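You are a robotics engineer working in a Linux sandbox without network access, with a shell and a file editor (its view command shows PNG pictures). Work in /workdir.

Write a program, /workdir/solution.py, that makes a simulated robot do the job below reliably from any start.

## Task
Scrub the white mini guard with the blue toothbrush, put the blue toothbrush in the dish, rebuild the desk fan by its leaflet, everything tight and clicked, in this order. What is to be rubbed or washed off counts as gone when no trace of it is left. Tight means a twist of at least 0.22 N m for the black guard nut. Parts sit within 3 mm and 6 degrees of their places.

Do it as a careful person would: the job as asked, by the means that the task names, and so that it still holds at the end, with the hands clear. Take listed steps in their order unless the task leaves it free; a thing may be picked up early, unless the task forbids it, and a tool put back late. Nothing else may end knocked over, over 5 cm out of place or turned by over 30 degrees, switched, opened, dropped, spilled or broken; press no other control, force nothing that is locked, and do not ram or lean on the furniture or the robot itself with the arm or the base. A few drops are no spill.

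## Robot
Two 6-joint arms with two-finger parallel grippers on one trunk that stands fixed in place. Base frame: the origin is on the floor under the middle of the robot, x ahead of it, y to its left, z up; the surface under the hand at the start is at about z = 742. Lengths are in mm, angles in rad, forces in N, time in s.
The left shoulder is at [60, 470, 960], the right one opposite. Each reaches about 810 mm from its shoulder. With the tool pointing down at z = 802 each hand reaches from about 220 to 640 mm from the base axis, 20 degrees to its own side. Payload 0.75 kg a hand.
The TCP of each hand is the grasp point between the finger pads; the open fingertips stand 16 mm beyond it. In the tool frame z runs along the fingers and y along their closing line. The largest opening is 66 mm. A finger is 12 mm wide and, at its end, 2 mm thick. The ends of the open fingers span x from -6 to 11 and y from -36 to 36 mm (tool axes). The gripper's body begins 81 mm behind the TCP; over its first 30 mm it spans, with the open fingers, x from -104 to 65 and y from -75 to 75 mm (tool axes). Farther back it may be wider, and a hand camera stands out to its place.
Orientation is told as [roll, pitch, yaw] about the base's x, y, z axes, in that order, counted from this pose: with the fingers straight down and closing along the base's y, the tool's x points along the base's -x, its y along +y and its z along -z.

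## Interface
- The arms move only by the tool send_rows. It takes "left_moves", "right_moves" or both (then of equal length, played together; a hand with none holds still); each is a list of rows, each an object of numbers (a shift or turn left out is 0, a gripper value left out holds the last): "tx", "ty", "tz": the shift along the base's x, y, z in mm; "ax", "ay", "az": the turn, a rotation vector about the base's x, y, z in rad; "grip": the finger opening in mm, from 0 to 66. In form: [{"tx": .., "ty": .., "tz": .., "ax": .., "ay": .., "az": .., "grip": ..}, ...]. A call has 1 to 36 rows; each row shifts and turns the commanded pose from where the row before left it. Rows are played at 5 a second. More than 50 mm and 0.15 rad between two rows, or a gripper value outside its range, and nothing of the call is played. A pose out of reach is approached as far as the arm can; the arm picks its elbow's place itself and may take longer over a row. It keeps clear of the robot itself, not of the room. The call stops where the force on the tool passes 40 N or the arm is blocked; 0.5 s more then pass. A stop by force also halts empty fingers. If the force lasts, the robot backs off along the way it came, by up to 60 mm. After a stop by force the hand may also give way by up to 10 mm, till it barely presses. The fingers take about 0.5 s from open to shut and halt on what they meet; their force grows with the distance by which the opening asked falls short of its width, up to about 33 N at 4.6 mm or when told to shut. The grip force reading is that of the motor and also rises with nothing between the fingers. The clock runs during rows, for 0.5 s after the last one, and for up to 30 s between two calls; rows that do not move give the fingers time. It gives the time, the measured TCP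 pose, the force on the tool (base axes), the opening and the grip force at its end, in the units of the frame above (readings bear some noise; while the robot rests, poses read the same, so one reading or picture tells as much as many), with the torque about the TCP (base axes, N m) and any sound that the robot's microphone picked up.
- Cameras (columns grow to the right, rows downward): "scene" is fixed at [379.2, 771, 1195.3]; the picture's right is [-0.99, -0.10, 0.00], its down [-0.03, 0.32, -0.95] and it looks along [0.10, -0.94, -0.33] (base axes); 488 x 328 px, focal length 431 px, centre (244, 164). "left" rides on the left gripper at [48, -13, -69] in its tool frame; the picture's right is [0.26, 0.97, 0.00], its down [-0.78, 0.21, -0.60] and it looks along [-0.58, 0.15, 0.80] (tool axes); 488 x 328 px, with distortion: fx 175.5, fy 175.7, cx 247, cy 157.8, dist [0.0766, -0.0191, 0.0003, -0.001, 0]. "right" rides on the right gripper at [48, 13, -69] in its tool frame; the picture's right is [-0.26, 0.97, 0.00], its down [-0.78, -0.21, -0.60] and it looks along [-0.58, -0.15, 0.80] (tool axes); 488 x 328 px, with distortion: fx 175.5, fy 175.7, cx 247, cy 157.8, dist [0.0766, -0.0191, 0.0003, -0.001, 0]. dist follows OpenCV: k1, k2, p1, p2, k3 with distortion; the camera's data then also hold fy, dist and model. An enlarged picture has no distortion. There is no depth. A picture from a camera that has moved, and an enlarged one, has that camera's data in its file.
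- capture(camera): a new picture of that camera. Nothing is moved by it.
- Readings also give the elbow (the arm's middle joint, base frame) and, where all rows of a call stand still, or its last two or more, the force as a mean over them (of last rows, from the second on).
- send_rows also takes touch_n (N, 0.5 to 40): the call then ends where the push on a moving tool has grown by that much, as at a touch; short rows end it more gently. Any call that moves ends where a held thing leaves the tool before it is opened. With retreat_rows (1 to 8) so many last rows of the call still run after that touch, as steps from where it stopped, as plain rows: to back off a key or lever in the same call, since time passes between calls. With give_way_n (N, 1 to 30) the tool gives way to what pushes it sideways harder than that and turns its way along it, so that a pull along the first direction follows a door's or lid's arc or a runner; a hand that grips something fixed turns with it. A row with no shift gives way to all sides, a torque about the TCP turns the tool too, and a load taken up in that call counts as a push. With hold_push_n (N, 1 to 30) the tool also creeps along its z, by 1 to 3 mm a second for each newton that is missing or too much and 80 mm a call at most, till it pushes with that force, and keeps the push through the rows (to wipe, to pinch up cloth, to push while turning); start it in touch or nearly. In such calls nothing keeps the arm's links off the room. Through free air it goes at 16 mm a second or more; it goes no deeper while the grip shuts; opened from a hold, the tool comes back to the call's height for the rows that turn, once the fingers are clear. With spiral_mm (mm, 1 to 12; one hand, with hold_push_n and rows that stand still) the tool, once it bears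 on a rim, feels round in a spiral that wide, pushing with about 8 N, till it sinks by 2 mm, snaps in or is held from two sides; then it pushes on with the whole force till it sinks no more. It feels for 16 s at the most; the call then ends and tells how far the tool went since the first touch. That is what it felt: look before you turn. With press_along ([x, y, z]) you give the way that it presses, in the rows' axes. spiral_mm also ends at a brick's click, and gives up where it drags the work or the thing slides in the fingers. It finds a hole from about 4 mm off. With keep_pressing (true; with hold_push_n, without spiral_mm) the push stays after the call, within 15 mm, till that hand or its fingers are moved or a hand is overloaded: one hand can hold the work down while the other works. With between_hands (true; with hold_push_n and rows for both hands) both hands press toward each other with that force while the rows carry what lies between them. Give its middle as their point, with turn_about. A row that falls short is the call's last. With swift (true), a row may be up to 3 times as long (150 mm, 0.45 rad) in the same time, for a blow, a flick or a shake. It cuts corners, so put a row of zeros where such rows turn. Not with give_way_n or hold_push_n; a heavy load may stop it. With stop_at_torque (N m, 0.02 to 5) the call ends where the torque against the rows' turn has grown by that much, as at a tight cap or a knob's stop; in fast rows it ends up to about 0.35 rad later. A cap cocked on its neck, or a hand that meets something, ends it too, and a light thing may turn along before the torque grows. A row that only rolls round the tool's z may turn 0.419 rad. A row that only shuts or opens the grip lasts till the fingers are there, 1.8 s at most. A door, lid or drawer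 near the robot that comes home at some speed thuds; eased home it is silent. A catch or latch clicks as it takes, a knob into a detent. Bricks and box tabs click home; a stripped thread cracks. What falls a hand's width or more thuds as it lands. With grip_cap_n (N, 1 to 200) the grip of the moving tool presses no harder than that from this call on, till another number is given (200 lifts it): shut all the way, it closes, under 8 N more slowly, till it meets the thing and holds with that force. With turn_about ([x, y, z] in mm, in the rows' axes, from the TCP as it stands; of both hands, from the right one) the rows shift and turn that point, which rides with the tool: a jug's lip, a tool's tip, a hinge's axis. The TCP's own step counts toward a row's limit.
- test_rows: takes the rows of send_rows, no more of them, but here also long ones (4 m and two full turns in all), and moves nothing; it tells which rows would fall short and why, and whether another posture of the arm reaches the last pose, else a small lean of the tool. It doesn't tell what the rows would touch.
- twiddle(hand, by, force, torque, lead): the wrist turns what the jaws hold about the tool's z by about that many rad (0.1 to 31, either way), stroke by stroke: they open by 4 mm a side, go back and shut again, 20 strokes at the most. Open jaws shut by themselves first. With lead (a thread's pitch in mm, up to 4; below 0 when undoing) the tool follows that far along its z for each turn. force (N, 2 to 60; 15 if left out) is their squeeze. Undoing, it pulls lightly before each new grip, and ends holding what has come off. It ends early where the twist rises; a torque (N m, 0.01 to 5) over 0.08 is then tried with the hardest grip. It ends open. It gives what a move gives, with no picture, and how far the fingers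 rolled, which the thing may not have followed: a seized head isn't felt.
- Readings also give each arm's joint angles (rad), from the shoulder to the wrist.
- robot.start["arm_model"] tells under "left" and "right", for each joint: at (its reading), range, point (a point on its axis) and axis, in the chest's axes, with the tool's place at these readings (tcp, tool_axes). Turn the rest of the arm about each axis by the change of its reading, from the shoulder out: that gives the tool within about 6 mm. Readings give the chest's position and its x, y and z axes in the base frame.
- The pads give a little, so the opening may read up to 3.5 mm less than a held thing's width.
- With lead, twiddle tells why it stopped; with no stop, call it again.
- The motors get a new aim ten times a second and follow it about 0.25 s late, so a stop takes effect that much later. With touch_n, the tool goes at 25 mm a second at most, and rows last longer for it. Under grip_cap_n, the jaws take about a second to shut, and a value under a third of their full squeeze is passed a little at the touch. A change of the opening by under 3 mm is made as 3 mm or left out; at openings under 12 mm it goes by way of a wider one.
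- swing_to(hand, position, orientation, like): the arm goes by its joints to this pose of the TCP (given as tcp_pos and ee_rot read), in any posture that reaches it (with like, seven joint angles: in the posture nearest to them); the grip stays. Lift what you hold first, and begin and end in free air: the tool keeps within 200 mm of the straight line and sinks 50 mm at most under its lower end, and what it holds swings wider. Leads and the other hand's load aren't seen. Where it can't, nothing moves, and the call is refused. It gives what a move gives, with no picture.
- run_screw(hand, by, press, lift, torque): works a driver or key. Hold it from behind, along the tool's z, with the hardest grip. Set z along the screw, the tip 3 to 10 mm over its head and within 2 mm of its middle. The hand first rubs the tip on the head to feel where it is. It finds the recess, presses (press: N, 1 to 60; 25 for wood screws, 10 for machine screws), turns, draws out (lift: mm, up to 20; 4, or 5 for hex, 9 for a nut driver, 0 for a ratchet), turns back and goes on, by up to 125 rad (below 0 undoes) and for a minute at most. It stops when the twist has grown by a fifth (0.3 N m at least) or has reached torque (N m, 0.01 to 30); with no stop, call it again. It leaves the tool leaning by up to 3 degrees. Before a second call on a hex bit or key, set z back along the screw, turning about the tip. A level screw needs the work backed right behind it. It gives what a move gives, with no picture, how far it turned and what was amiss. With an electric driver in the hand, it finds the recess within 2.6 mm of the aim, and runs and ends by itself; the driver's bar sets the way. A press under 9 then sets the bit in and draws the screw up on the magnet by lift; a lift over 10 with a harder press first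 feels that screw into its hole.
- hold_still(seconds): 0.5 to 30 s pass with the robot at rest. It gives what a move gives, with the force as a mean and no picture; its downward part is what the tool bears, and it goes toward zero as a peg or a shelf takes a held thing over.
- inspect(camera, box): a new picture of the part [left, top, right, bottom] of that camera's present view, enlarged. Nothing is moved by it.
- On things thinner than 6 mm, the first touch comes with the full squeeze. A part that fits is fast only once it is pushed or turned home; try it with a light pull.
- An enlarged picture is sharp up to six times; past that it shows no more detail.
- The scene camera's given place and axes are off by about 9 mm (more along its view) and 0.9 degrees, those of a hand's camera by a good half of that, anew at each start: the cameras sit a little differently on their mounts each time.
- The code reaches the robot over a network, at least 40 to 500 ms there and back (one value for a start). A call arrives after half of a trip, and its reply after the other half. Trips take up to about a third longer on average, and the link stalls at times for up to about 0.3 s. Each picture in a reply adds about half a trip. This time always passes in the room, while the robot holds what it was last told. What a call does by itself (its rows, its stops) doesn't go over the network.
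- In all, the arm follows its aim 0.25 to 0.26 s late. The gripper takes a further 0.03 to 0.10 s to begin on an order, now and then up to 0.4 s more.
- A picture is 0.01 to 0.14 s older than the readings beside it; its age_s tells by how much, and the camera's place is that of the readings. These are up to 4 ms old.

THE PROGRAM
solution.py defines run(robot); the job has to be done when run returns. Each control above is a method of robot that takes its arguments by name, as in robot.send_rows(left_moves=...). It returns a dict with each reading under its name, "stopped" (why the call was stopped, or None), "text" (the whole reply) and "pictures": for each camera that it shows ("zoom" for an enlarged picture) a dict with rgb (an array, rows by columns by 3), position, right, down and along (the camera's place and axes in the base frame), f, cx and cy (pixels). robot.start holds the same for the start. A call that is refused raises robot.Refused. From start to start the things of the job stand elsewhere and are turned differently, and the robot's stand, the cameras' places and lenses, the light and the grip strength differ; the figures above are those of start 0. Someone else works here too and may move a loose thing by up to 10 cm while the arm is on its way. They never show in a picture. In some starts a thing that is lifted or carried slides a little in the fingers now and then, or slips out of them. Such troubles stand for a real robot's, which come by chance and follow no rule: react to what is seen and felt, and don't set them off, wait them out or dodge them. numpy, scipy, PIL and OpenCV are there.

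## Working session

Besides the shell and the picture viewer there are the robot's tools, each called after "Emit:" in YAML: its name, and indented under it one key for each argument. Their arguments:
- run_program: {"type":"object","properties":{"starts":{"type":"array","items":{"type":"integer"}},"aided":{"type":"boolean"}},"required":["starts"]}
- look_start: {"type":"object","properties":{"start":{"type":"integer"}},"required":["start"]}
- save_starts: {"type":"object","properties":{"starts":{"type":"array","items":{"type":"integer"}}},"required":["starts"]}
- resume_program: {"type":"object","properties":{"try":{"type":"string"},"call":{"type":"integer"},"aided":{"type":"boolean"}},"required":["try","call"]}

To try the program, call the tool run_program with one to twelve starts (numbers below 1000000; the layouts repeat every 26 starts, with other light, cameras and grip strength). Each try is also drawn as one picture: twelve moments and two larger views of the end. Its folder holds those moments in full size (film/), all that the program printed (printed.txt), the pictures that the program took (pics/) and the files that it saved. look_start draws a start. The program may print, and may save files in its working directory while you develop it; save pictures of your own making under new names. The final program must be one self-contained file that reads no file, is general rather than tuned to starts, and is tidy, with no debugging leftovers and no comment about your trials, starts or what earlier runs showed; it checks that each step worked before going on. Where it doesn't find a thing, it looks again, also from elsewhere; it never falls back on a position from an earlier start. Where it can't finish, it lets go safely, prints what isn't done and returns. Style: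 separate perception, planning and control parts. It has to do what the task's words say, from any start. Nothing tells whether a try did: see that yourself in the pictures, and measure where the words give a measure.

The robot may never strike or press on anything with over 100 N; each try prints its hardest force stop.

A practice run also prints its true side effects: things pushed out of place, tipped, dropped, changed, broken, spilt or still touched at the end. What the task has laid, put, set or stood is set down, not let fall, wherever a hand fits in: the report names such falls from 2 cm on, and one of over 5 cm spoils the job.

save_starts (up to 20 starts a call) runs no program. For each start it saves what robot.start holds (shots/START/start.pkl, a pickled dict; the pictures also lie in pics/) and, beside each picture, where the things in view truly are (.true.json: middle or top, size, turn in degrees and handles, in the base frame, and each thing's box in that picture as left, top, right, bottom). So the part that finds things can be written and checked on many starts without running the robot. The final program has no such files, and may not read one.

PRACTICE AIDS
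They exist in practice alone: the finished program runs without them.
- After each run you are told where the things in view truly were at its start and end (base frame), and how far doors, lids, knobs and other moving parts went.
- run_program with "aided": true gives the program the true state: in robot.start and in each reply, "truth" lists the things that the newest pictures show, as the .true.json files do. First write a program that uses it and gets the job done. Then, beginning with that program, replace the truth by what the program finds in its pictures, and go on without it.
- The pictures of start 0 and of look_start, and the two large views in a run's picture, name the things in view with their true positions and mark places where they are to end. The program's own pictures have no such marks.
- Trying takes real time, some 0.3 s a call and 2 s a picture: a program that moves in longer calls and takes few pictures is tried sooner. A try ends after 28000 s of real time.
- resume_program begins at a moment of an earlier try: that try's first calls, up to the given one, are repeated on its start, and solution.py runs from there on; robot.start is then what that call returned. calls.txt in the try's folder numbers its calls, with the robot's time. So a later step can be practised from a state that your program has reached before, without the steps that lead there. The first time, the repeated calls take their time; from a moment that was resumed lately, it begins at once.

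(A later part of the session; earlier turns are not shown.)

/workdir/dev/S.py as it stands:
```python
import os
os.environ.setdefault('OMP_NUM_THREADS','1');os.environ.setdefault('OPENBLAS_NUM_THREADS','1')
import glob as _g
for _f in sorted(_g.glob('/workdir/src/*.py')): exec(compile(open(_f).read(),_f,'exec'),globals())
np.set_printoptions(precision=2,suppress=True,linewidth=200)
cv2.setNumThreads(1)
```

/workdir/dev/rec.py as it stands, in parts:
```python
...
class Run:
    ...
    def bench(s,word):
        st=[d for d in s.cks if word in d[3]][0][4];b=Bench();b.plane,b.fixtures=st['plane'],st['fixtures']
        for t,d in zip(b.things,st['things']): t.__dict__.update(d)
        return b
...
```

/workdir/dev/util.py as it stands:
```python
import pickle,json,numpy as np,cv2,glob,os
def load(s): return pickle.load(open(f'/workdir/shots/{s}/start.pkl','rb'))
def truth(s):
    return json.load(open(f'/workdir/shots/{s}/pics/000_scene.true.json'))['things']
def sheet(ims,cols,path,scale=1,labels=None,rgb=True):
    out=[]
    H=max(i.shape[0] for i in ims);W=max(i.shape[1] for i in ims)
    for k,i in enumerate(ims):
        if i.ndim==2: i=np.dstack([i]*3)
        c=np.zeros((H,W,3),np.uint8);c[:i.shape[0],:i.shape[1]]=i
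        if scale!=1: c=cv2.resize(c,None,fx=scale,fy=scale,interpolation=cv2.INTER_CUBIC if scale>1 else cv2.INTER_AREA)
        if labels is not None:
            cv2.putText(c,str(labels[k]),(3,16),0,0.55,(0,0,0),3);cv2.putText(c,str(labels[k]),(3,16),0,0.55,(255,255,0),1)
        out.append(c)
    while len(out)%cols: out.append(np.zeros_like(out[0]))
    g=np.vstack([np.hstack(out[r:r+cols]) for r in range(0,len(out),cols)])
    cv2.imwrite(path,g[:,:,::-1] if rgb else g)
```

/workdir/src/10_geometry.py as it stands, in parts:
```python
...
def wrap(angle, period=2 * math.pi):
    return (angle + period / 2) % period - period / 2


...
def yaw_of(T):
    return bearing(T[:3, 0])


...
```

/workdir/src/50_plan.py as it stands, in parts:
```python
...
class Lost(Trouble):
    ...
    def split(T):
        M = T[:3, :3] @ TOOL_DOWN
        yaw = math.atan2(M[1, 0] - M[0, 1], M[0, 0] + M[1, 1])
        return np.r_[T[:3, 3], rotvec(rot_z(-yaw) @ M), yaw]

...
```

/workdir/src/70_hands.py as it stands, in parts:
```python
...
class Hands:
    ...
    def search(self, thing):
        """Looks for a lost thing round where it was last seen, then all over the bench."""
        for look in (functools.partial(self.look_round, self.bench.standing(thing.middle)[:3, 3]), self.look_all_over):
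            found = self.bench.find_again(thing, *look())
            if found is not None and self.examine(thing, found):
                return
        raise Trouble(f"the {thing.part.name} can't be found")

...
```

Emit:
run_program:
  starts: [280,281,282,283,284,285,286,287,288,289,290,291]

```text
start 280: the program ran to its end; ended at 1339 s after 750 calls; force stops 0; side effects: none; picture: runs/075_start280/film.png
truly, at the start (base frame, mm): blue toothbrush middle [418.0, -278.0, 759.0], turned 168.0 degrees; white mini guard middle [397.0, 97.0, 769.0], turned -89.0 degrees; dish top [275.0, -171.0, 746.0], turned -90.0 degrees; teal front guard middle [625.0, -161.0, 765.0], turned -180.0 degrees; black guard nut middle [648.0, 239.0, 749.0], turned -15.0 degrees; yellow impeller middle [625.0, 99.0, 762.0], turned 102.0 degrees; orange rim cap middle [480.0, 232.0, 750.0], turned 132.0 degrees; orange rim cap middle [374.0, -214.0, 750.0], turned -34.0 degrees; dish middle [275.0, -171.0, 748.0], turned -90.0 degrees; brush rest middle [389.0, -272.0, 752.0], turned -102.0 degrees; stator middle [410.0, 701.0, 763.0], turned -90.0 degrees; blue bearing cover middle [330.0, 504.0, 754.0], turned 90.0 degrees; rear motor frame middle [440.0, 516.0, 796.0], turned -90.0 degrees; brown lead middle [443.0, -436.0, 751.0]
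truly, at the end (base frame, mm): blue toothbrush middle [280.0, -170.0, 752.0], turned 88.0 degrees; white mini guard middle [394.0, -146.0, 864.0], turned -90.0 degrees; dish top [275.0, -171.0, 746.0], turned -90.0 degrees; teal front guard middle [395.0, -146.0, 898.0], turned -90.0 degrees; black guard nut middle [395.0, -146.0, 846.0], turned -138.0 degrees; yellow impeller middle [398.0, -143.0, 877.0], turned 90.0 degrees; orange rim cap middle [507.0, -146.0, 887.0], turned 102.0 degrees; orange rim cap middle [281.0, -145.0, 887.0], turned -63.0 degrees; black capacitor middle [327.0, 418.0, 757.0], turned -90.0 degrees; brass thumb nut middle [265.0, 456.0, 749.0], turned 90.0 degrees; blue bearing cover middle [330.0, 504.0, 754.0], turned 90.0 degrees; brass thumb nut middle [265.0, 404.0, 749.0], turned 90.0 degrees; white thermal fuse middle [318.0, 356.0, 754.0], turned -90.0 degrees; brass thumb nut middle [265.0, 352.0, 749.0], turned 90.0 degrees; brown plug middle [425.0, -529.0, 770.0], turned 90.0 degrees; rear motor frame middle [440.0, 516.0, 796.0], turned -90.0 degrees
Trying to click the far rim cap on: the orange rim cap is not where it was.
The job is done.

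start 281: the program ran to its end; ended at 2571 s after 1240 calls; force stops 0; side effects: none; picture: runs/075_start281/film.png
truly, at the start (base frame, mm): blue toothbrush middle [470.0, -199.0, 759.0], turned -172.0 degrees; white mini guard middle [410.0, 176.0, 769.0], turned -81.0 degrees; dish top [325.0, -121.0, 746.0], turned -90.0 degrees; teal front guard middle [675.0, -111.0, 765.0], turned -180.0 degrees; black guard nut middle [606.0, 262.0, 749.0], turned 88.0 degrees; yellow impeller middle [667.0, 122.0, 762.0], turned 108.0 degrees; orange rim cap middle [681.0, 313.0, 750.0], turned 97.0 degrees; orange rim cap middle [538.0, -61.0, 750.0], turned -43.0 degrees; yellow shaft cap middle [368.0, 351.0, 753.0], turned 90.0 degrees; front motor shield middle [450.0, 381.0, 756.0], turned -90.0 degrees; white thermal fuse middle [368.0, 406.0, 754.0], turned -90.0 degrees; brass thumb nut middle [315.0, 350.0, 749.0], turned 90.0 degrees; rotor middle [565.0, 371.0, 820.0], turned 90.0 degrees; brass thumb nut middle [315.0, 402.0, 749.0], turned 90.0 degrees; black capacitor middle [377.0, 468.0, 757.0], turned -90.0 degrees; brass thumb nut middle [315.0, 454.0, 749.0], turned 90.0 degrees
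truly, at the end (base frame, mm): blue toothbrush middle [330.0, -118.0, 752.0], turned 87.0 degrees; white mini guard middle [446.0, -96.0, 864.0], turned 90.0 degrees; dish top [325.0, -121.0, 746.0], turned -90.0 degrees; teal front guard middle [445.0, -97.0, 898.0], turned 90.0 degrees; black guard nut middle [445.0, -96.0, 846.0], turned -32.0 degrees; yellow impeller middle [448.0, -93.0, 877.0], turned 84.0 degrees; orange rim cap middle [559.0, -96.0, 887.0], turned -57.0 degrees; orange rim cap middle [333.0, -97.0, 887.0], turned -26.0 degrees; brass thumb nut middle [315.0, 454.0, 749.0], turned 90.0 degrees; brass thumb nut middle [315.0, 402.0, 749.0], turned 90.0 degrees; black capacitor middle [377.0, 468.0, 757.0], turned -90.0 degrees; brass thumb nut middle [315.0, 506.0, 749.0], turned 90.0 degrees; white thermal fuse middle [368.0, 406.0, 754.0], turned -90.0 degrees; brass thumb nut middle [315.0, 350.0, 749.0], turned 90.0 degrees; yellow shaft cap middle [368.0, 351.0, 753.0], turned 90.0 degrees; blue bearing cover middle [380.0, 554.0, 754.0], turned 90.0 degrees
Trying to scrub the white guard: the right hand was stopped: stopped in row 5 (right hand): the held thing left the tool; the commanded pose is now the measured one.
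Trying to scrub the white guard: the right hand was stopped: stopped in row 3 (right hand): the held thing left the tool; the commanded pose is now the measured one.
Trying to scrub the white guard: the right hand was stopped: stopped in row 5 (right hand): the held thing left the tool; the commanded pose is now the measured one.
Trying to tighten the guard nut: the left hand was stopped: stopped in row 8 (left hand): the held thing left the tool; the commanded pose is now the measured one.
Trying to mount the teal guard: the teal front guard does not sit in its place.
The job is done.

start 282: the program ran to its end; ended at 1461 s after 923 calls; force stops 0; side effects: none; picture: runs/075_start282/film.png
truly, at the start (base frame, mm): blue toothbrush middle [425.0, -346.0, 759.0], turned -179.0 degrees; white mini guard middle [384.0, 85.0, 769.0], turned -81.0 degrees; dish top [275.0, -221.0, 746.0], turned -90.0 degrees; teal front guard middle [624.0, -207.0, 765.0], turned 180.0 degrees; black guard nut middle [406.0, -106.0, 749.0], turned -178.0 degrees; yellow impeller middle [631.0, 61.0, 762.0], turned 111.0 degrees; orange rim cap middle [618.0, 196.0, 750.0], turned -63.0 degrees; orange rim cap middle [470.0, -88.0, 750.0], turned -175.0 degrees; yellow shaft cap middle [318.0, 251.0, 753.0], turned 90.0 degrees; dish middle [275.0, -221.0, 748.0], turned -90.0 degrees; brass thumb nut middle [265.0, 250.0, 749.0], turned 90.0 degrees; front motor shield middle [400.0, 281.0, 756.0], turned -90.0 degrees; white thermal fuse middle [318.0, 306.0, 754.0], turned -90.0 degrees; brass thumb nut middle [265.0, 302.0, 749.0], turned 90.0 degrees; brush rest middle [396.0, -347.0, 752.0], turned -89.0 degrees; rotor middle [515.0, 271.0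, 820.0], turned 90.0 degrees
truly, at the end (base frame, mm): blue toothbrush middle [281.0, -218.0, 752.0], turned 87.0 degrees; white mini guard middle [395.0, -196.0, 864.0], turned 93.0 degrees; dish top [275.0, -221.0, 746.0], turned -90.0 degrees; teal front guard middle [395.0, -196.0, 898.0], turned -87.0 degrees; black guard nut middle [395.0, -196.0, 846.0], turned 94.0 degrees; yellow impeller middle [395.0, -192.0, 877.0], turned 142.0 degrees; orange rim cap middle [508.0, -191.0, 887.0], turned -149.0 degrees; orange rim cap middle [282.0, -201.0, 887.0], turned 153.0 degrees; brass thumb nut middle [265.0, 406.0, 749.0], turned 90.0 degrees; black capacitor middle [327.0, 368.0, 757.0], turned -90.0 degrees; brass thumb nut middle [265.0, 354.0, 749.0], turned 90.0 degrees; rear motor frame middle [440.0, 466.0, 796.0], turned -90.0 degrees; white thermal fuse middle [318.0, 306.0, 754.0], turned -90.0 degrees; brass thumb nut middle [265.0, 302.0, 749.0], turned 90.0 degrees; brush rest middle [396.0, -347.0, 752.0], turned -89.0 degrees; brown lead middle [443.0, -486.0, 751.0]
Trying to scrub the white guard: the white mini guard is not where it was.
The job is done.

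start 283: the program ran to its end; ended at 1344 s after 827 calls; force stops 0; side effects: none; picture: runs/075_start283/film.png
truly, at the start (base frame, mm): blue toothbrush middle [469.0, -244.0, 759.0], turned 179.0 degrees; white mini guard middle [387.0, 156.0, 769.0], turned -87.0 degrees; dish top [325.0, -121.0, 746.0], turned -90.0 degrees; teal front guard middle [675.0, -111.0, 765.0], turned -180.0 degrees; black guard nut middle [651.0, 304.0, 749.0], turned 124.0 degrees; yellow impeller middle [633.0, 150.0, 762.0], turned -88.0 degrees; orange rim cap middle [538.0, -166.0, 750.0], turned 167.0 degrees; orange rim cap middle [426.0, -191.0, 750.0], turned -28.0 degrees; dish middle [325.0, -121.0, 748.0], turned -90.0 degrees; brass thumb nut middle [315.0, 350.0, 749.0], turned 90.0 degrees; yellow shaft cap middle [368.0, 351.0, 753.0], turned 90.0 degrees; brass thumb nut middle [315.0, 402.0, 749.0], turned 90.0 degrees; front motor shield middle [450.0, 381.0, 756.0], turned -90.0 degrees; white thermal fuse middle [368.0, 406.0, 754.0], turned -90.0 degrees; brush rest middle [440.0, -243.0, 752.0], turned -91.0 degrees; rotor middle [565.0, 371.0, 820.0], turned 90.0 degrees
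truly, at the end (base frame, mm): blue toothbrush middle [329.0, -119.0, 752.0], turned 89.0 degrees; white mini guard middle [445.0, -95.0, 864.0], turned -90.0 degrees; dish top [325.0, -121.0, 746.0], turned -90.0 degrees; teal front guard middle [445.0, -95.0, 898.0], turned 90.0 degrees; yellow impeller middle [441.0, -98.0, 877.0], turned -113.0 degrees; orange rim cap middle [332.0, -95.0, 887.0], turned -80.0 degrees; orange rim cap middle [558.0, -95.0, 887.0], turned -87.0 degrees; brass thumb nut middle [315.0, 402.0, 749.0], turned 90.0 degrees; black capacitor middle [377.0, 468.0, 757.0], turned -90.0 degrees; white thermal fuse middle [368.0, 406.0, 754.0], turned -90.0 degrees; brass thumb nut middle [315.0, 350.0, 749.0], turned 90.0 degrees; yellow shaft cap middle [368.0, 351.0, 753.0], turned 90.0 degrees; blue bearing cover middle [380.0, 554.0, 754.0], turned 90.0 degrees; brown plug middle [475.0, -479.0, 770.0], turned 90.0 degrees; front motor shield middle [450.0, 381.0, 756.0], turned -90.0 degrees; brown plug middle [511.0, -479.0, 770.0], turned 90.0 degrees
Trying to put the toothbrush in the dish: the blue toothbrush is not where it was.
The job is done.

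start 284: the program ran to its end; ended at 1419 s after 927 calls; force stops 0; side effects: none; picture: runs/075_start284/film.png
truly, at the start (base frame, mm): blue toothbrush middle [501.0, -244.0, 759.0], turned -180.0 degrees; white mini guard middle [397.0, 166.0, 769.0], turned 80.0 degrees; dish top [325.0, -121.0, 746.0], turned -90.0 degrees; teal front guard middle [675.0, -111.0, 765.0], turned -180.0 degrees; black guard nut middle [579.0, 225.0, 749.0], turned 87.0 degrees; yellow impeller middle [687.0, 176.0, 762.0], turned 96.0 degrees; orange rim cap middle [608.0, 297.0, 750.0], turned -112.0 degrees; orange rim cap middle [503.0, -3.0, 750.0], turned -61.0 degrees; dish middle [325.0, -121.0, 748.0], turned -90.0 degrees; yellow shaft cap middle [368.0, 351.0, 753.0], turned 90.0 degrees; brass thumb nut middle [315.0, 350.0, 749.0], turned 90.0 degrees; front motor shield middle [450.0, 381.0, 756.0], turned -90.0 degrees; white thermal fuse middle [368.0, 406.0, 754.0], turned -90.0 degrees; brush rest middle [472.0, -244.0, 752.0], turned -90.0 degrees; rotor middle [565.0, 371.0, 820.0], turned 90.0 degrees; brass thumb nut middle [315.0, 402.0, 749.0], turned 90.0 degrees
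truly, at the end (base frame, mm): blue toothbrush middle [331.0, -118.0, 752.0], turned 88.0 degrees; white mini guard middle [446.0, -96.0, 864.0], turned 90.0 degrees; dish top [325.0, -121.0, 746.0], turned -90.0 degrees; teal front guard middle [445.0, -96.0, 898.0], turned -90.0 degrees; black guard nut middle [445.0, -96.0, 846.0], turned 27.0 degrees; yellow impeller middle [449.0, -94.0, 877.0], turned 66.0 degrees; orange rim cap middle [333.0, -95.0, 887.0], turned -150.0 degrees; orange rim cap middle [559.0, -97.0, 887.0], turned -9.0 degrees; white thermal fuse middle [368.0, 406.0, 754.0], turned -90.0 degrees; brass thumb nut middle [315.0, 350.0, 749.0], turned 90.0 degrees; yellow shaft cap middle [368.0, 351.0, 753.0], turned 90.0 degrees; brown plug middle [475.0, -479.0, 770.0], turned 90.0 degrees; front motor shield middle [450.0, 381.0, 756.0], turned -90.0 degrees; brown plug middle [511.0, -479.0, 770.0], turned 90.0 degrees; brown lead middle [493.0, -386.0, 751.0]; rear motor frame middle [490.0, 566.0, 796.0], turned -90.0 degrees
Trying to find the things: not found: yellow impeller.
Trying to scrub the white guard: the white mini guard is not where it was.
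The job is done.

start 285: the program ran to its end; ended at 1264 s after 792 calls; force stops 0; side effects: none; picture: runs/075_start285/film.png
truly, at the start (base frame, mm): blue toothbrush middle [479.0, -236.0, 759.0], turned -180.0 degrees; white mini guard middle [409.0, 155.0, 769.0], turned -95.0 degrees; dish top [325.0, -121.0, 746.0], turned -90.0 degrees; teal front guard middle [663.0, -109.0, 765.0], turned 179.0 degrees; black guard nut middle [579.0, 298.0, 749.0], turned 97.0 degrees; yellow impeller middle [661.0, 128.0, 762.0], turned 101.0 degrees; orange rim cap middle [388.0, -3.0, 750.0], turned 149.0 degrees; orange rim cap middle [429.0, 4.0, 750.0], turned 161.0 degrees; yellow shaft cap middle [368.0, 351.0, 753.0], turned 90.0 degrees; brass thumb nut middle [315.0, 350.0, 749.0], turned 90.0 degrees; front motor shield middle [450.0, 381.0, 756.0], turned -90.0 degrees; white thermal fuse middle [368.0, 406.0, 754.0], turned -90.0 degrees; brass thumb nut middle [315.0, 402.0, 749.0], turned 90.0 degrees; rotor middle [565.0, 371.0, 820.0], turned 90.0 degrees; dish middle [325.0, -121.0, 748.0], turned -90.0 degrees; black capacitor middle [377.0, 468.0, 757.0], turned -90.0 degrees
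truly, at the end (base frame, mm): blue toothbrush middle [329.0, -119.0, 752.0], turned 89.0 degrees; white mini guard middle [446.0, -96.0, 864.0], turned -89.0 degrees; dish top [325.0, -121.0, 746.0], turned -90.0 degrees; teal front guard middle [445.0, -97.0, 898.0], turned 92.0 degrees; black guard nut middle [445.0, -96.0, 846.0], turned 10.0 degrees; yellow impeller middle [449.0, -94.0, 877.0], turned 78.0 degrees; orange rim cap middle [559.0, -93.0, 887.0], turned 55.0 degrees; orange rim cap middle [333.0, -99.0, 887.0], turned -7.0 degrees; brass thumb nut middle [315.0, 454.0, 749.0], turned 90.0 degrees; brass thumb nut middle [315.0, 402.0, 749.0], turned 90.0 degrees; black capacitor middle [377.0, 468.0, 757.0], turned -90.0 degrees; white thermal fuse middle [368.0, 406.0, 754.0], turned -90.0 degrees; brass thumb nut middle [315.0, 350.0, 749.0], turned 90.0 degrees; yellow shaft cap middle [368.0, 351.0, 753.0], turned 90.0 degrees; blue bearing cover middle [380.0, 554.0, 754.0], turned 90.0 degrees; brown plug middle [475.0, -479.0, 770.0], turned 90.0 degrees
Trying to tighten the guard nut: the left hand was stopped: stopped in row 10 (left hand): the held thing left the tool; the commanded pose is now the measured one.
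The job is done.

start 286: the program ran to its end; ended at 1571 s after 974 calls; force stops 0; side effects: none; picture: runs/075_start286/film.png
truly, at the start (base frame, mm): blue toothbrush middle [476.0, -334.0, 759.0], turned -175.0 degrees; white mini guard middle [397.0, 80.0, 769.0], turned -89.0 degrees; dish top [325.0, -221.0, 746.0], turned -90.0 degrees; teal front guard middle [675.0, -211.0, 765.0], turned -180.0 degrees; black guard nut middle [682.0, 174.0, 749.0], turned -88.0 degrees; yellow impeller middle [648.0, 54.0, 762.0], turned 84.0 degrees; orange rim cap middle [534.0, -99.0, 750.0], turned -162.0 degrees; orange rim cap middle [442.0, -86.0, 750.0], turned -86.0 degrees; stator middle [460.0, 651.0, 763.0], turned -90.0 degrees; dish middle [325.0, -221.0, 748.0], turned -90.0 degrees; rear motor frame middle [490.0, 466.0, 796.0], turned -90.0 degrees; blue bearing cover middle [380.0, 454.0, 754.0], turned 90.0 degrees; brush rest middle [447.0, -336.0, 752.0], turned -85.0 degrees
truly, at the end (base frame, mm): blue toothbrush middle [332.0, -219.0, 752.0], turned 87.0 degrees; white mini guard middle [445.0, -195.0, 864.0], turned -90.0 degrees; dish top [325.0, -221.0, 746.0], turned -90.0 degrees; teal front guard middle [445.0, -195.0, 898.0], turned -90.0 degrees; black guard nut middle [445.0, -196.0, 846.0], turned 164.0 degrees; yellow impeller middle [448.0, -199.0, 877.0], turned 5.0 degrees; orange rim cap middle [558.0, -194.0, 887.0], turned -175.0 degrees; orange rim cap middle [332.0, -195.0, 887.0], turned -121.0 degrees; brass thumb nut middle [315.0, 406.0, 749.0], turned 90.0 degrees; blue bearing cover middle [380.0, 454.0, 754.0], turned 90.0 degrees; black capacitor middle [377.0, 368.0, 757.0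], turned -90.0 degrees; brass thumb nut middle [315.0, 354.0, 749.0], turned 90.0 degrees; brass thumb nut middle [315.0, 302.0, 749.0], turned 90.0 degrees; white thermal fuse middle [368.0, 306.0, 754.0], turned -90.0 degrees; rear motor frame middle [490.0, 466.0, 796.0], turned -90.0 degrees; brush rest middle [447.0, -336.0, 752.0], turned -85.0 degrees
Trying to scrub the white guard: the right hand was stopped: stopped in row 3 (right hand): the held thing left the tool; the commanded pose is now the measured one.
Trying to scrub the white guard: the white mini guard is not where it was.
The job is done.

start 287: the program ran to its end; ended at 1445 s after 820 calls; force stops 0; side effects: none; picture: runs/075_start287/film.png
truly, at the start (base frame, mm): blue toothbrush middle [470.0, -243.0, 759.0], turned -178.0 degrees; white mini guard middle [409.0, 166.0, 769.0], turned -88.0 degrees; dish top [325.0, -121.0, 746.0], turned -90.0 degrees; teal front guard middle [675.0, -111.0, 765.0], turned -180.0 degrees; black guard nut middle [619.0, 303.0, 749.0], turned -3.0 degrees; yellow impeller middle [641.0, 184.0, 762.0], turned 90.0 degrees; orange rim cap middle [536.0, -181.0, 750.0], turned 6.0 degrees; orange rim cap middle [381.0, 24.0, 750.0], turned 11.0 degrees; brown plug middle [475.0, -479.0, 770.0], turned 90.0 degrees; brown plug middle [511.0, -479.0, 770.0], turned 90.0 degrees; brass thumb nut middle [315.0, 350.0, 749.0], turned 90.0 degrees; yellow shaft cap middle [368.0, 351.0, 753.0], turned 90.0 degrees; brass thumb nut middle [315.0, 402.0, 749.0], turned 90.0 degrees; white thermal fuse middle [368.0, 406.0, 754.0], turned -90.0 degrees; front motor shield middle [450.0, 381.0, 756.0], turned -90.0 degrees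; rotor middle [565.0, 371.0, 820.0], turned 90.0 degrees
truly, at the end (base frame, mm): blue toothbrush middle [327.0, -118.0, 752.0], turned 89.0 degrees; white mini guard middle [444.0, -96.0, 864.0], turned -90.0 degrees; dish top [325.0, -121.0, 746.0], turned -90.0 degrees; teal front guard middle [444.0, -95.0, 898.0], turned -90.0 degrees; yellow impeller middle [448.0, -93.0, 877.0], turned 85.0 degrees; orange rim cap middle [331.0, -95.0, 887.0], turned 131.0 degrees; orange rim cap middle [557.0, -96.0, 887.0], turned -57.0 degrees; brass thumb nut middle [315.0, 350.0, 749.0], turned 90.0 degrees; yellow shaft cap middle [368.0, 351.0, 753.0], turned 90.0 degrees; brown plug middle [475.0, -479.0, 770.0], turned 90.0 degrees; front motor shield middle [450.0, 381.0, 756.0], turned -90.0 degrees; brown plug middle [511.0, -479.0, 770.0], turned 90.0 degrees; brown lead middle [493.0, -386.0, 751.0]; blue plug middle [547.0, -479.0, 770.0], turned 90.0 degrees; rotor middle [565.0, 371.0, 820.0], turned 90.0 degrees; brush rest middle [441.0, -244.0, 752.0], turned -88.0 degrees
The job is done.

start 288: the program ran to its end; ended at 1237 s after 779 calls; force stops 0; side effects: none; picture: runs/075_start288/film.png
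truly, at the start (base frame, mm): blue toothbrush middle [479.0, -236.0, 759.0], turned -180.0 degrees; white mini guard middle [441.0, 175.0, 769.0], turned -84.0 degrees; dish top [325.0, -121.0, 746.0], turned -90.0 degrees; teal front guard middle [670.0, -91.0, 765.0], turned -179.0 degrees; black guard nut middle [650.0, 290.0, 749.0], turned -80.0 degrees; yellow impeller middle [692.0, 153.0, 762.0], turned -89.0 degrees; orange rim cap middle [394.0, 3.0, 750.0], turned 143.0 degrees; orange rim cap middle [511.0, -188.0, 750.0], turned 8.0 degrees; dish middle [325.0, -121.0, 748.0], turned -90.0 degrees; yellow shaft cap middle [368.0, 351.0, 753.0], turned 90.0 degrees; brass thumb nut middle [315.0, 350.0, 749.0], turned 90.0 degrees; white thermal fuse middle [368.0, 406.0, 754.0], turned -90.0 degrees; front motor shield middle [450.0, 381.0, 756.0], turned -90.0 degrees; brush rest middle [450.0, -236.0, 752.0], turned -90.0 degrees; brass thumb nut middle [315.0, 402.0, 749.0], turned 90.0 degrees; rotor middle [565.0, 371.0, 820.0], turned 90.0 degrees
truly, at the end (base frame, mm): blue toothbrush middle [336.0, -114.0, 752.0], turned 85.0 degrees; white mini guard middle [446.0, -96.0, 864.0], turned -91.0 degrees; dish top [325.0, -121.0, 746.0], turned -90.0 degrees; teal front guard middle [446.0, -96.0, 898.0], turned 89.0 degrees; black guard nut middle [445.0, -96.0, 846.0], turned 137.0 degrees; yellow impeller middle [441.0, -97.0, 877.0], turned -118.0 degrees; orange rim cap middle [559.0, -98.0, 887.0], turned 53.0 degrees; orange rim cap middle [333.0, -94.0, 887.0], turned -179.0 degrees; brass thumb nut middle [315.0, 454.0, 749.0], turned 90.0 degrees; black capacitor middle [377.0, 468.0, 757.0], turned -90.0 degrees; brass thumb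 nut middle [315.0, 402.0, 749.0], turned 90.0 degrees; white thermal fuse middle [368.0, 406.0, 754.0], turned -90.0 degrees; brass thumb nut middle [315.0, 506.0, 749.0], turned 90.0 degrees; brass thumb nut middle [315.0, 350.0, 749.0], turned 90.0 degrees; yellow shaft cap middle [368.0, 351.0, 753.0], turned 90.0 degrees; blue bearing cover middle [380.0, 554.0, 754.0], turned 90.0 degrees
The job is done.

start 289: the program ran to its end; ended at 1595 s after 968 calls; force stops 0; side effects: none; picture: runs/075_start289/film.png
truly, at the start (base frame, mm): blue toothbrush middle [512.0, -199.0, 759.0], turned -180.0 degrees; white mini guard middle [416.0, 224.0, 769.0], turned -7.0 degrees; dish top [325.0, -71.0, 746.0], turned -90.0 degrees; teal front guard middle [675.0, -61.0, 765.0], turned -180.0 degrees; black guard nut middle [604.0, 319.0, 749.0], turned 92.0 degrees; yellow impeller middle [687.0, 193.0, 762.0], turned 110.0 degrees; orange rim cap middle [490.0, 57.0, 750.0], turned 98.0 degrees; orange rim cap middle [438.0, -129.0, 750.0], turned 83.0 degrees; dish middle [325.0, -71.0, 748.0], turned -90.0 degrees; brush rest middle [483.0, -199.0, 752.0], turned -90.0 degrees; brass thumb nut middle [315.0, 400.0, 749.0], turned 90.0 degrees; yellow shaft cap middle [368.0, 401.0, 753.0], turned 90.0 degrees; brass thumb nut middle [315.0, 452.0, 749.0], turned 90.0 degrees; white thermal fuse middle [368.0, 456.0, 754.0], turned -90.0 degrees; front motor shield middle [450.0, 431.0, 756.0], turned -90.0 degrees; rotor middle [565.0, 421.0, 820.0], turned 90.0 degrees
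truly, at the end (base frame, mm): blue toothbrush middle [332.0, -68.0, 752.0], turned 85.0 degrees; white mini guard middle [445.0, -46.0, 864.0], turned 91.0 degrees; teal front guard middle [445.0, -46.0, 898.0], turned -88.0 degrees; black guard nut middle [445.0, -46.0, 846.0], turned 39.0 degrees; yellow impeller middle [449.0, -43.0, 877.0], turned 80.0 degrees; orange rim cap middle [558.0, -44.0, 887.0], turned 31.0 degrees; orange rim cap middle [332.0, -48.0, 887.0], turned -173.0 degrees; front motor shield middle [450.0, 431.0, 756.0], turned -90.0 degrees; rotor middle [565.0, 421.0, 820.0], turned 90.0 degrees; blue plug middle [547.0, -429.0, 770.0], turned 90.0 degrees; brown lead middle [493.0, -336.0, 751.0]; rear motor frame middle [490.0, 616.0, 796.0], turned -90.0 degrees; drilled block middle [565.0, 421.0, 764.0], turned 90.0 degrees; blue plug middle [583.0, -429.0, 770.0], turned 90.0 degrees; blue lead middle [565.0, -336.0, 751.0]; white plug middle [619.0, -429.0, 770.0], turned 90.0 degrees
Trying to scrub the white guard: the white mini guard is not where it was.
Trying to mount the teal guard: the right hand was stopped: stopped in row 5 (right hand): the held thing left the tool; the commanded pose is now the measured one.
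The job is done.

start 290: the program ran to its end; ended at 1369 s after 822 calls; force stops 0; side effects: none; picture: runs/075_start290/film.png
truly, at the start (base frame, mm): blue toothbrush middle [527.0, -200.0, 759.0], turned 179.0 degrees; white mini guard middle [430.0, 225.0, 769.0], turned -91.0 degrees; dish top [325.0, -71.0, 746.0], turned -90.0 degrees; teal front guard middle [662.0, -58.0, 765.0], turned 179.0 degrees; black guard nut middle [607.0, 334.0, 749.0], turned -54.0 degrees; yellow impeller middle [658.0, 193.0, 762.0], turned 97.0 degrees; orange rim cap middle [455.0, 91.0, 750.0], turned -166.0 degrees; orange rim cap middle [675.0, 315.0, 750.0], turned -115.0 degrees; dish middle [325.0, -71.0, 748.0], turned -90.0 degrees; yellow shaft cap middle [368.0, 401.0, 753.0], turned 90.0 degrees; brass thumb nut middle [315.0, 400.0, 749.0], turned 90.0 degrees; front motor shield middle [450.0, 431.0, 756.0], turned -90.0 degrees; rotor middle [565.0, 421.0, 820.0], turned 90.0 degrees; white thermal fuse middle [368.0, 456.0, 754.0], turned -90.0 degrees; brass thumb nut middle [315.0, 452.0, 749.0], turned 90.0 degrees; black capacitor middle [377.0, 518.0, 757.0], turned -90.0 degrees
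truly, at the end (base frame, mm): blue toothbrush middle [329.0, -68.0, 752.0], turned 88.0 degrees; white mini guard middle [444.0, -45.0, 864.0], turned -91.0 degrees; dish top [325.0, -71.0, 746.0], turned -90.0 degrees; teal front guard middle [444.0, -45.0, 898.0], turned -91.0 degrees; black guard nut middle [445.0, -46.0, 846.0], turned -112.0 degrees; yellow impeller middle [449.0, -44.0, 877.0], turned 66.0 degrees; orange rim cap middle [331.0, -44.0, 887.0], turned -174.0 degrees; brass thumb nut middle [315.0, 400.0, 749.0], turned 90.0 degrees; yellow shaft cap middle [368.0, 401.0, 753.0], turned 90.0 degrees; brown plug middle [475.0, -429.0, 770.0], turned 90.0 degrees; front motor shield middle [450.0, 431.0, 756.0], turned -90.0 degrees; brown plug middle [511.0, -429.0, 770.0], turned 90.0 degrees; blue plug middle [547.0, -429.0, 770.0], turned 90.0 degrees; rotor middle [565.0, 421.0, 820.0], turned 90.0 degrees; blue plug middle [583.0, -429.0, 770.0], turned 90.0 degrees; drilled block middle [565.0, 421.0, 764.0], turned 90.0 degrees
The job is done.

start 291: the program ran to its end; ended at 1222 s after 807 calls; force stops 0; side effects: none; picture: runs/075_start291/film.png
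truly, at the start (base frame, mm): blue toothbrush middle [487.0, -345.0, 759.0], turned -178.0 degrees; white mini guard middle [431.0, 85.0, 769.0], turned -101.0 degrees; dish top [325.0, -221.0, 746.0], turned -90.0 degrees; teal front guard middle [675.0, -211.0, 765.0], turned -180.0 degrees; black guard nut middle [527.0, -152.0, 749.0], turned -168.0 degrees; yellow impeller middle [681.0, 77.0, 762.0], turned 106.0 degrees; orange rim cap middle [433.0, -102.0, 750.0], turned 38.0 degrees; orange rim cap middle [497.0, -85.0, 750.0], turned 21.0 degrees; dish middle [325.0, -221.0, 748.0], turned -90.0 degrees; brush rest middle [458.0, -346.0, 752.0], turned -88.0 degrees; brass thumb nut middle [315.0, 250.0, 749.0], turned 90.0 degrees; yellow shaft cap middle [368.0, 251.0, 753.0], turned 90.0 degrees; brass thumb nut middle [315.0, 302.0, 749.0], turned 90.0 degrees; white thermal fuse middle [368.0, 306.0, 754.0], turned -90.0 degrees; brown lead middle [493.0, -486.0, 751.0]; front motor shield middle [450.0, 281.0, 756.0], turned -90.0 degrees
truly, at the end (base frame, mm): blue toothbrush middle [330.0, -217.0, 752.0], turned 87.0 degrees; white mini guard middle [445.0, -196.0, 864.0], turned 91.0 degrees; dish top [325.0, -221.0, 746.0], turned -90.0 degrees; teal front guard middle [446.0, -197.0, 898.0], turned -89.0 degrees; black guard nut middle [445.0, -196.0, 846.0], turned -148.0 degrees; yellow impeller middle [445.0, -192.0, 877.0], turned 130.0 degrees; orange rim cap middle [332.0, -197.0, 887.0], turned -31.0 degrees; orange rim cap middle [558.0, -195.0, 887.0], turned -9.0 degrees; brass thumb nut middle [315.0, 406.0, 749.0], turned 90.0 degrees; black capacitor middle [377.0, 368.0, 757.0], turned -90.0 degrees; brass thumb nut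 middle [315.0, 354.0, 749.0], turned 90.0 degrees; brass thumb nut middle [315.0, 302.0, 749.0], turned 90.0 degrees; white thermal fuse middle [368.0, 306.0, 754.0], turned -90.0 degrees; rear motor frame middle [490.0, 466.0, 796.0], turned -90.0 degrees; brush rest middle [458.0, -346.0, 752.0], turned -88.0 degrees; yellow shaft cap middle [368.0, 251.0, 753.0], turned 90.0 degrees
The job is done.
```

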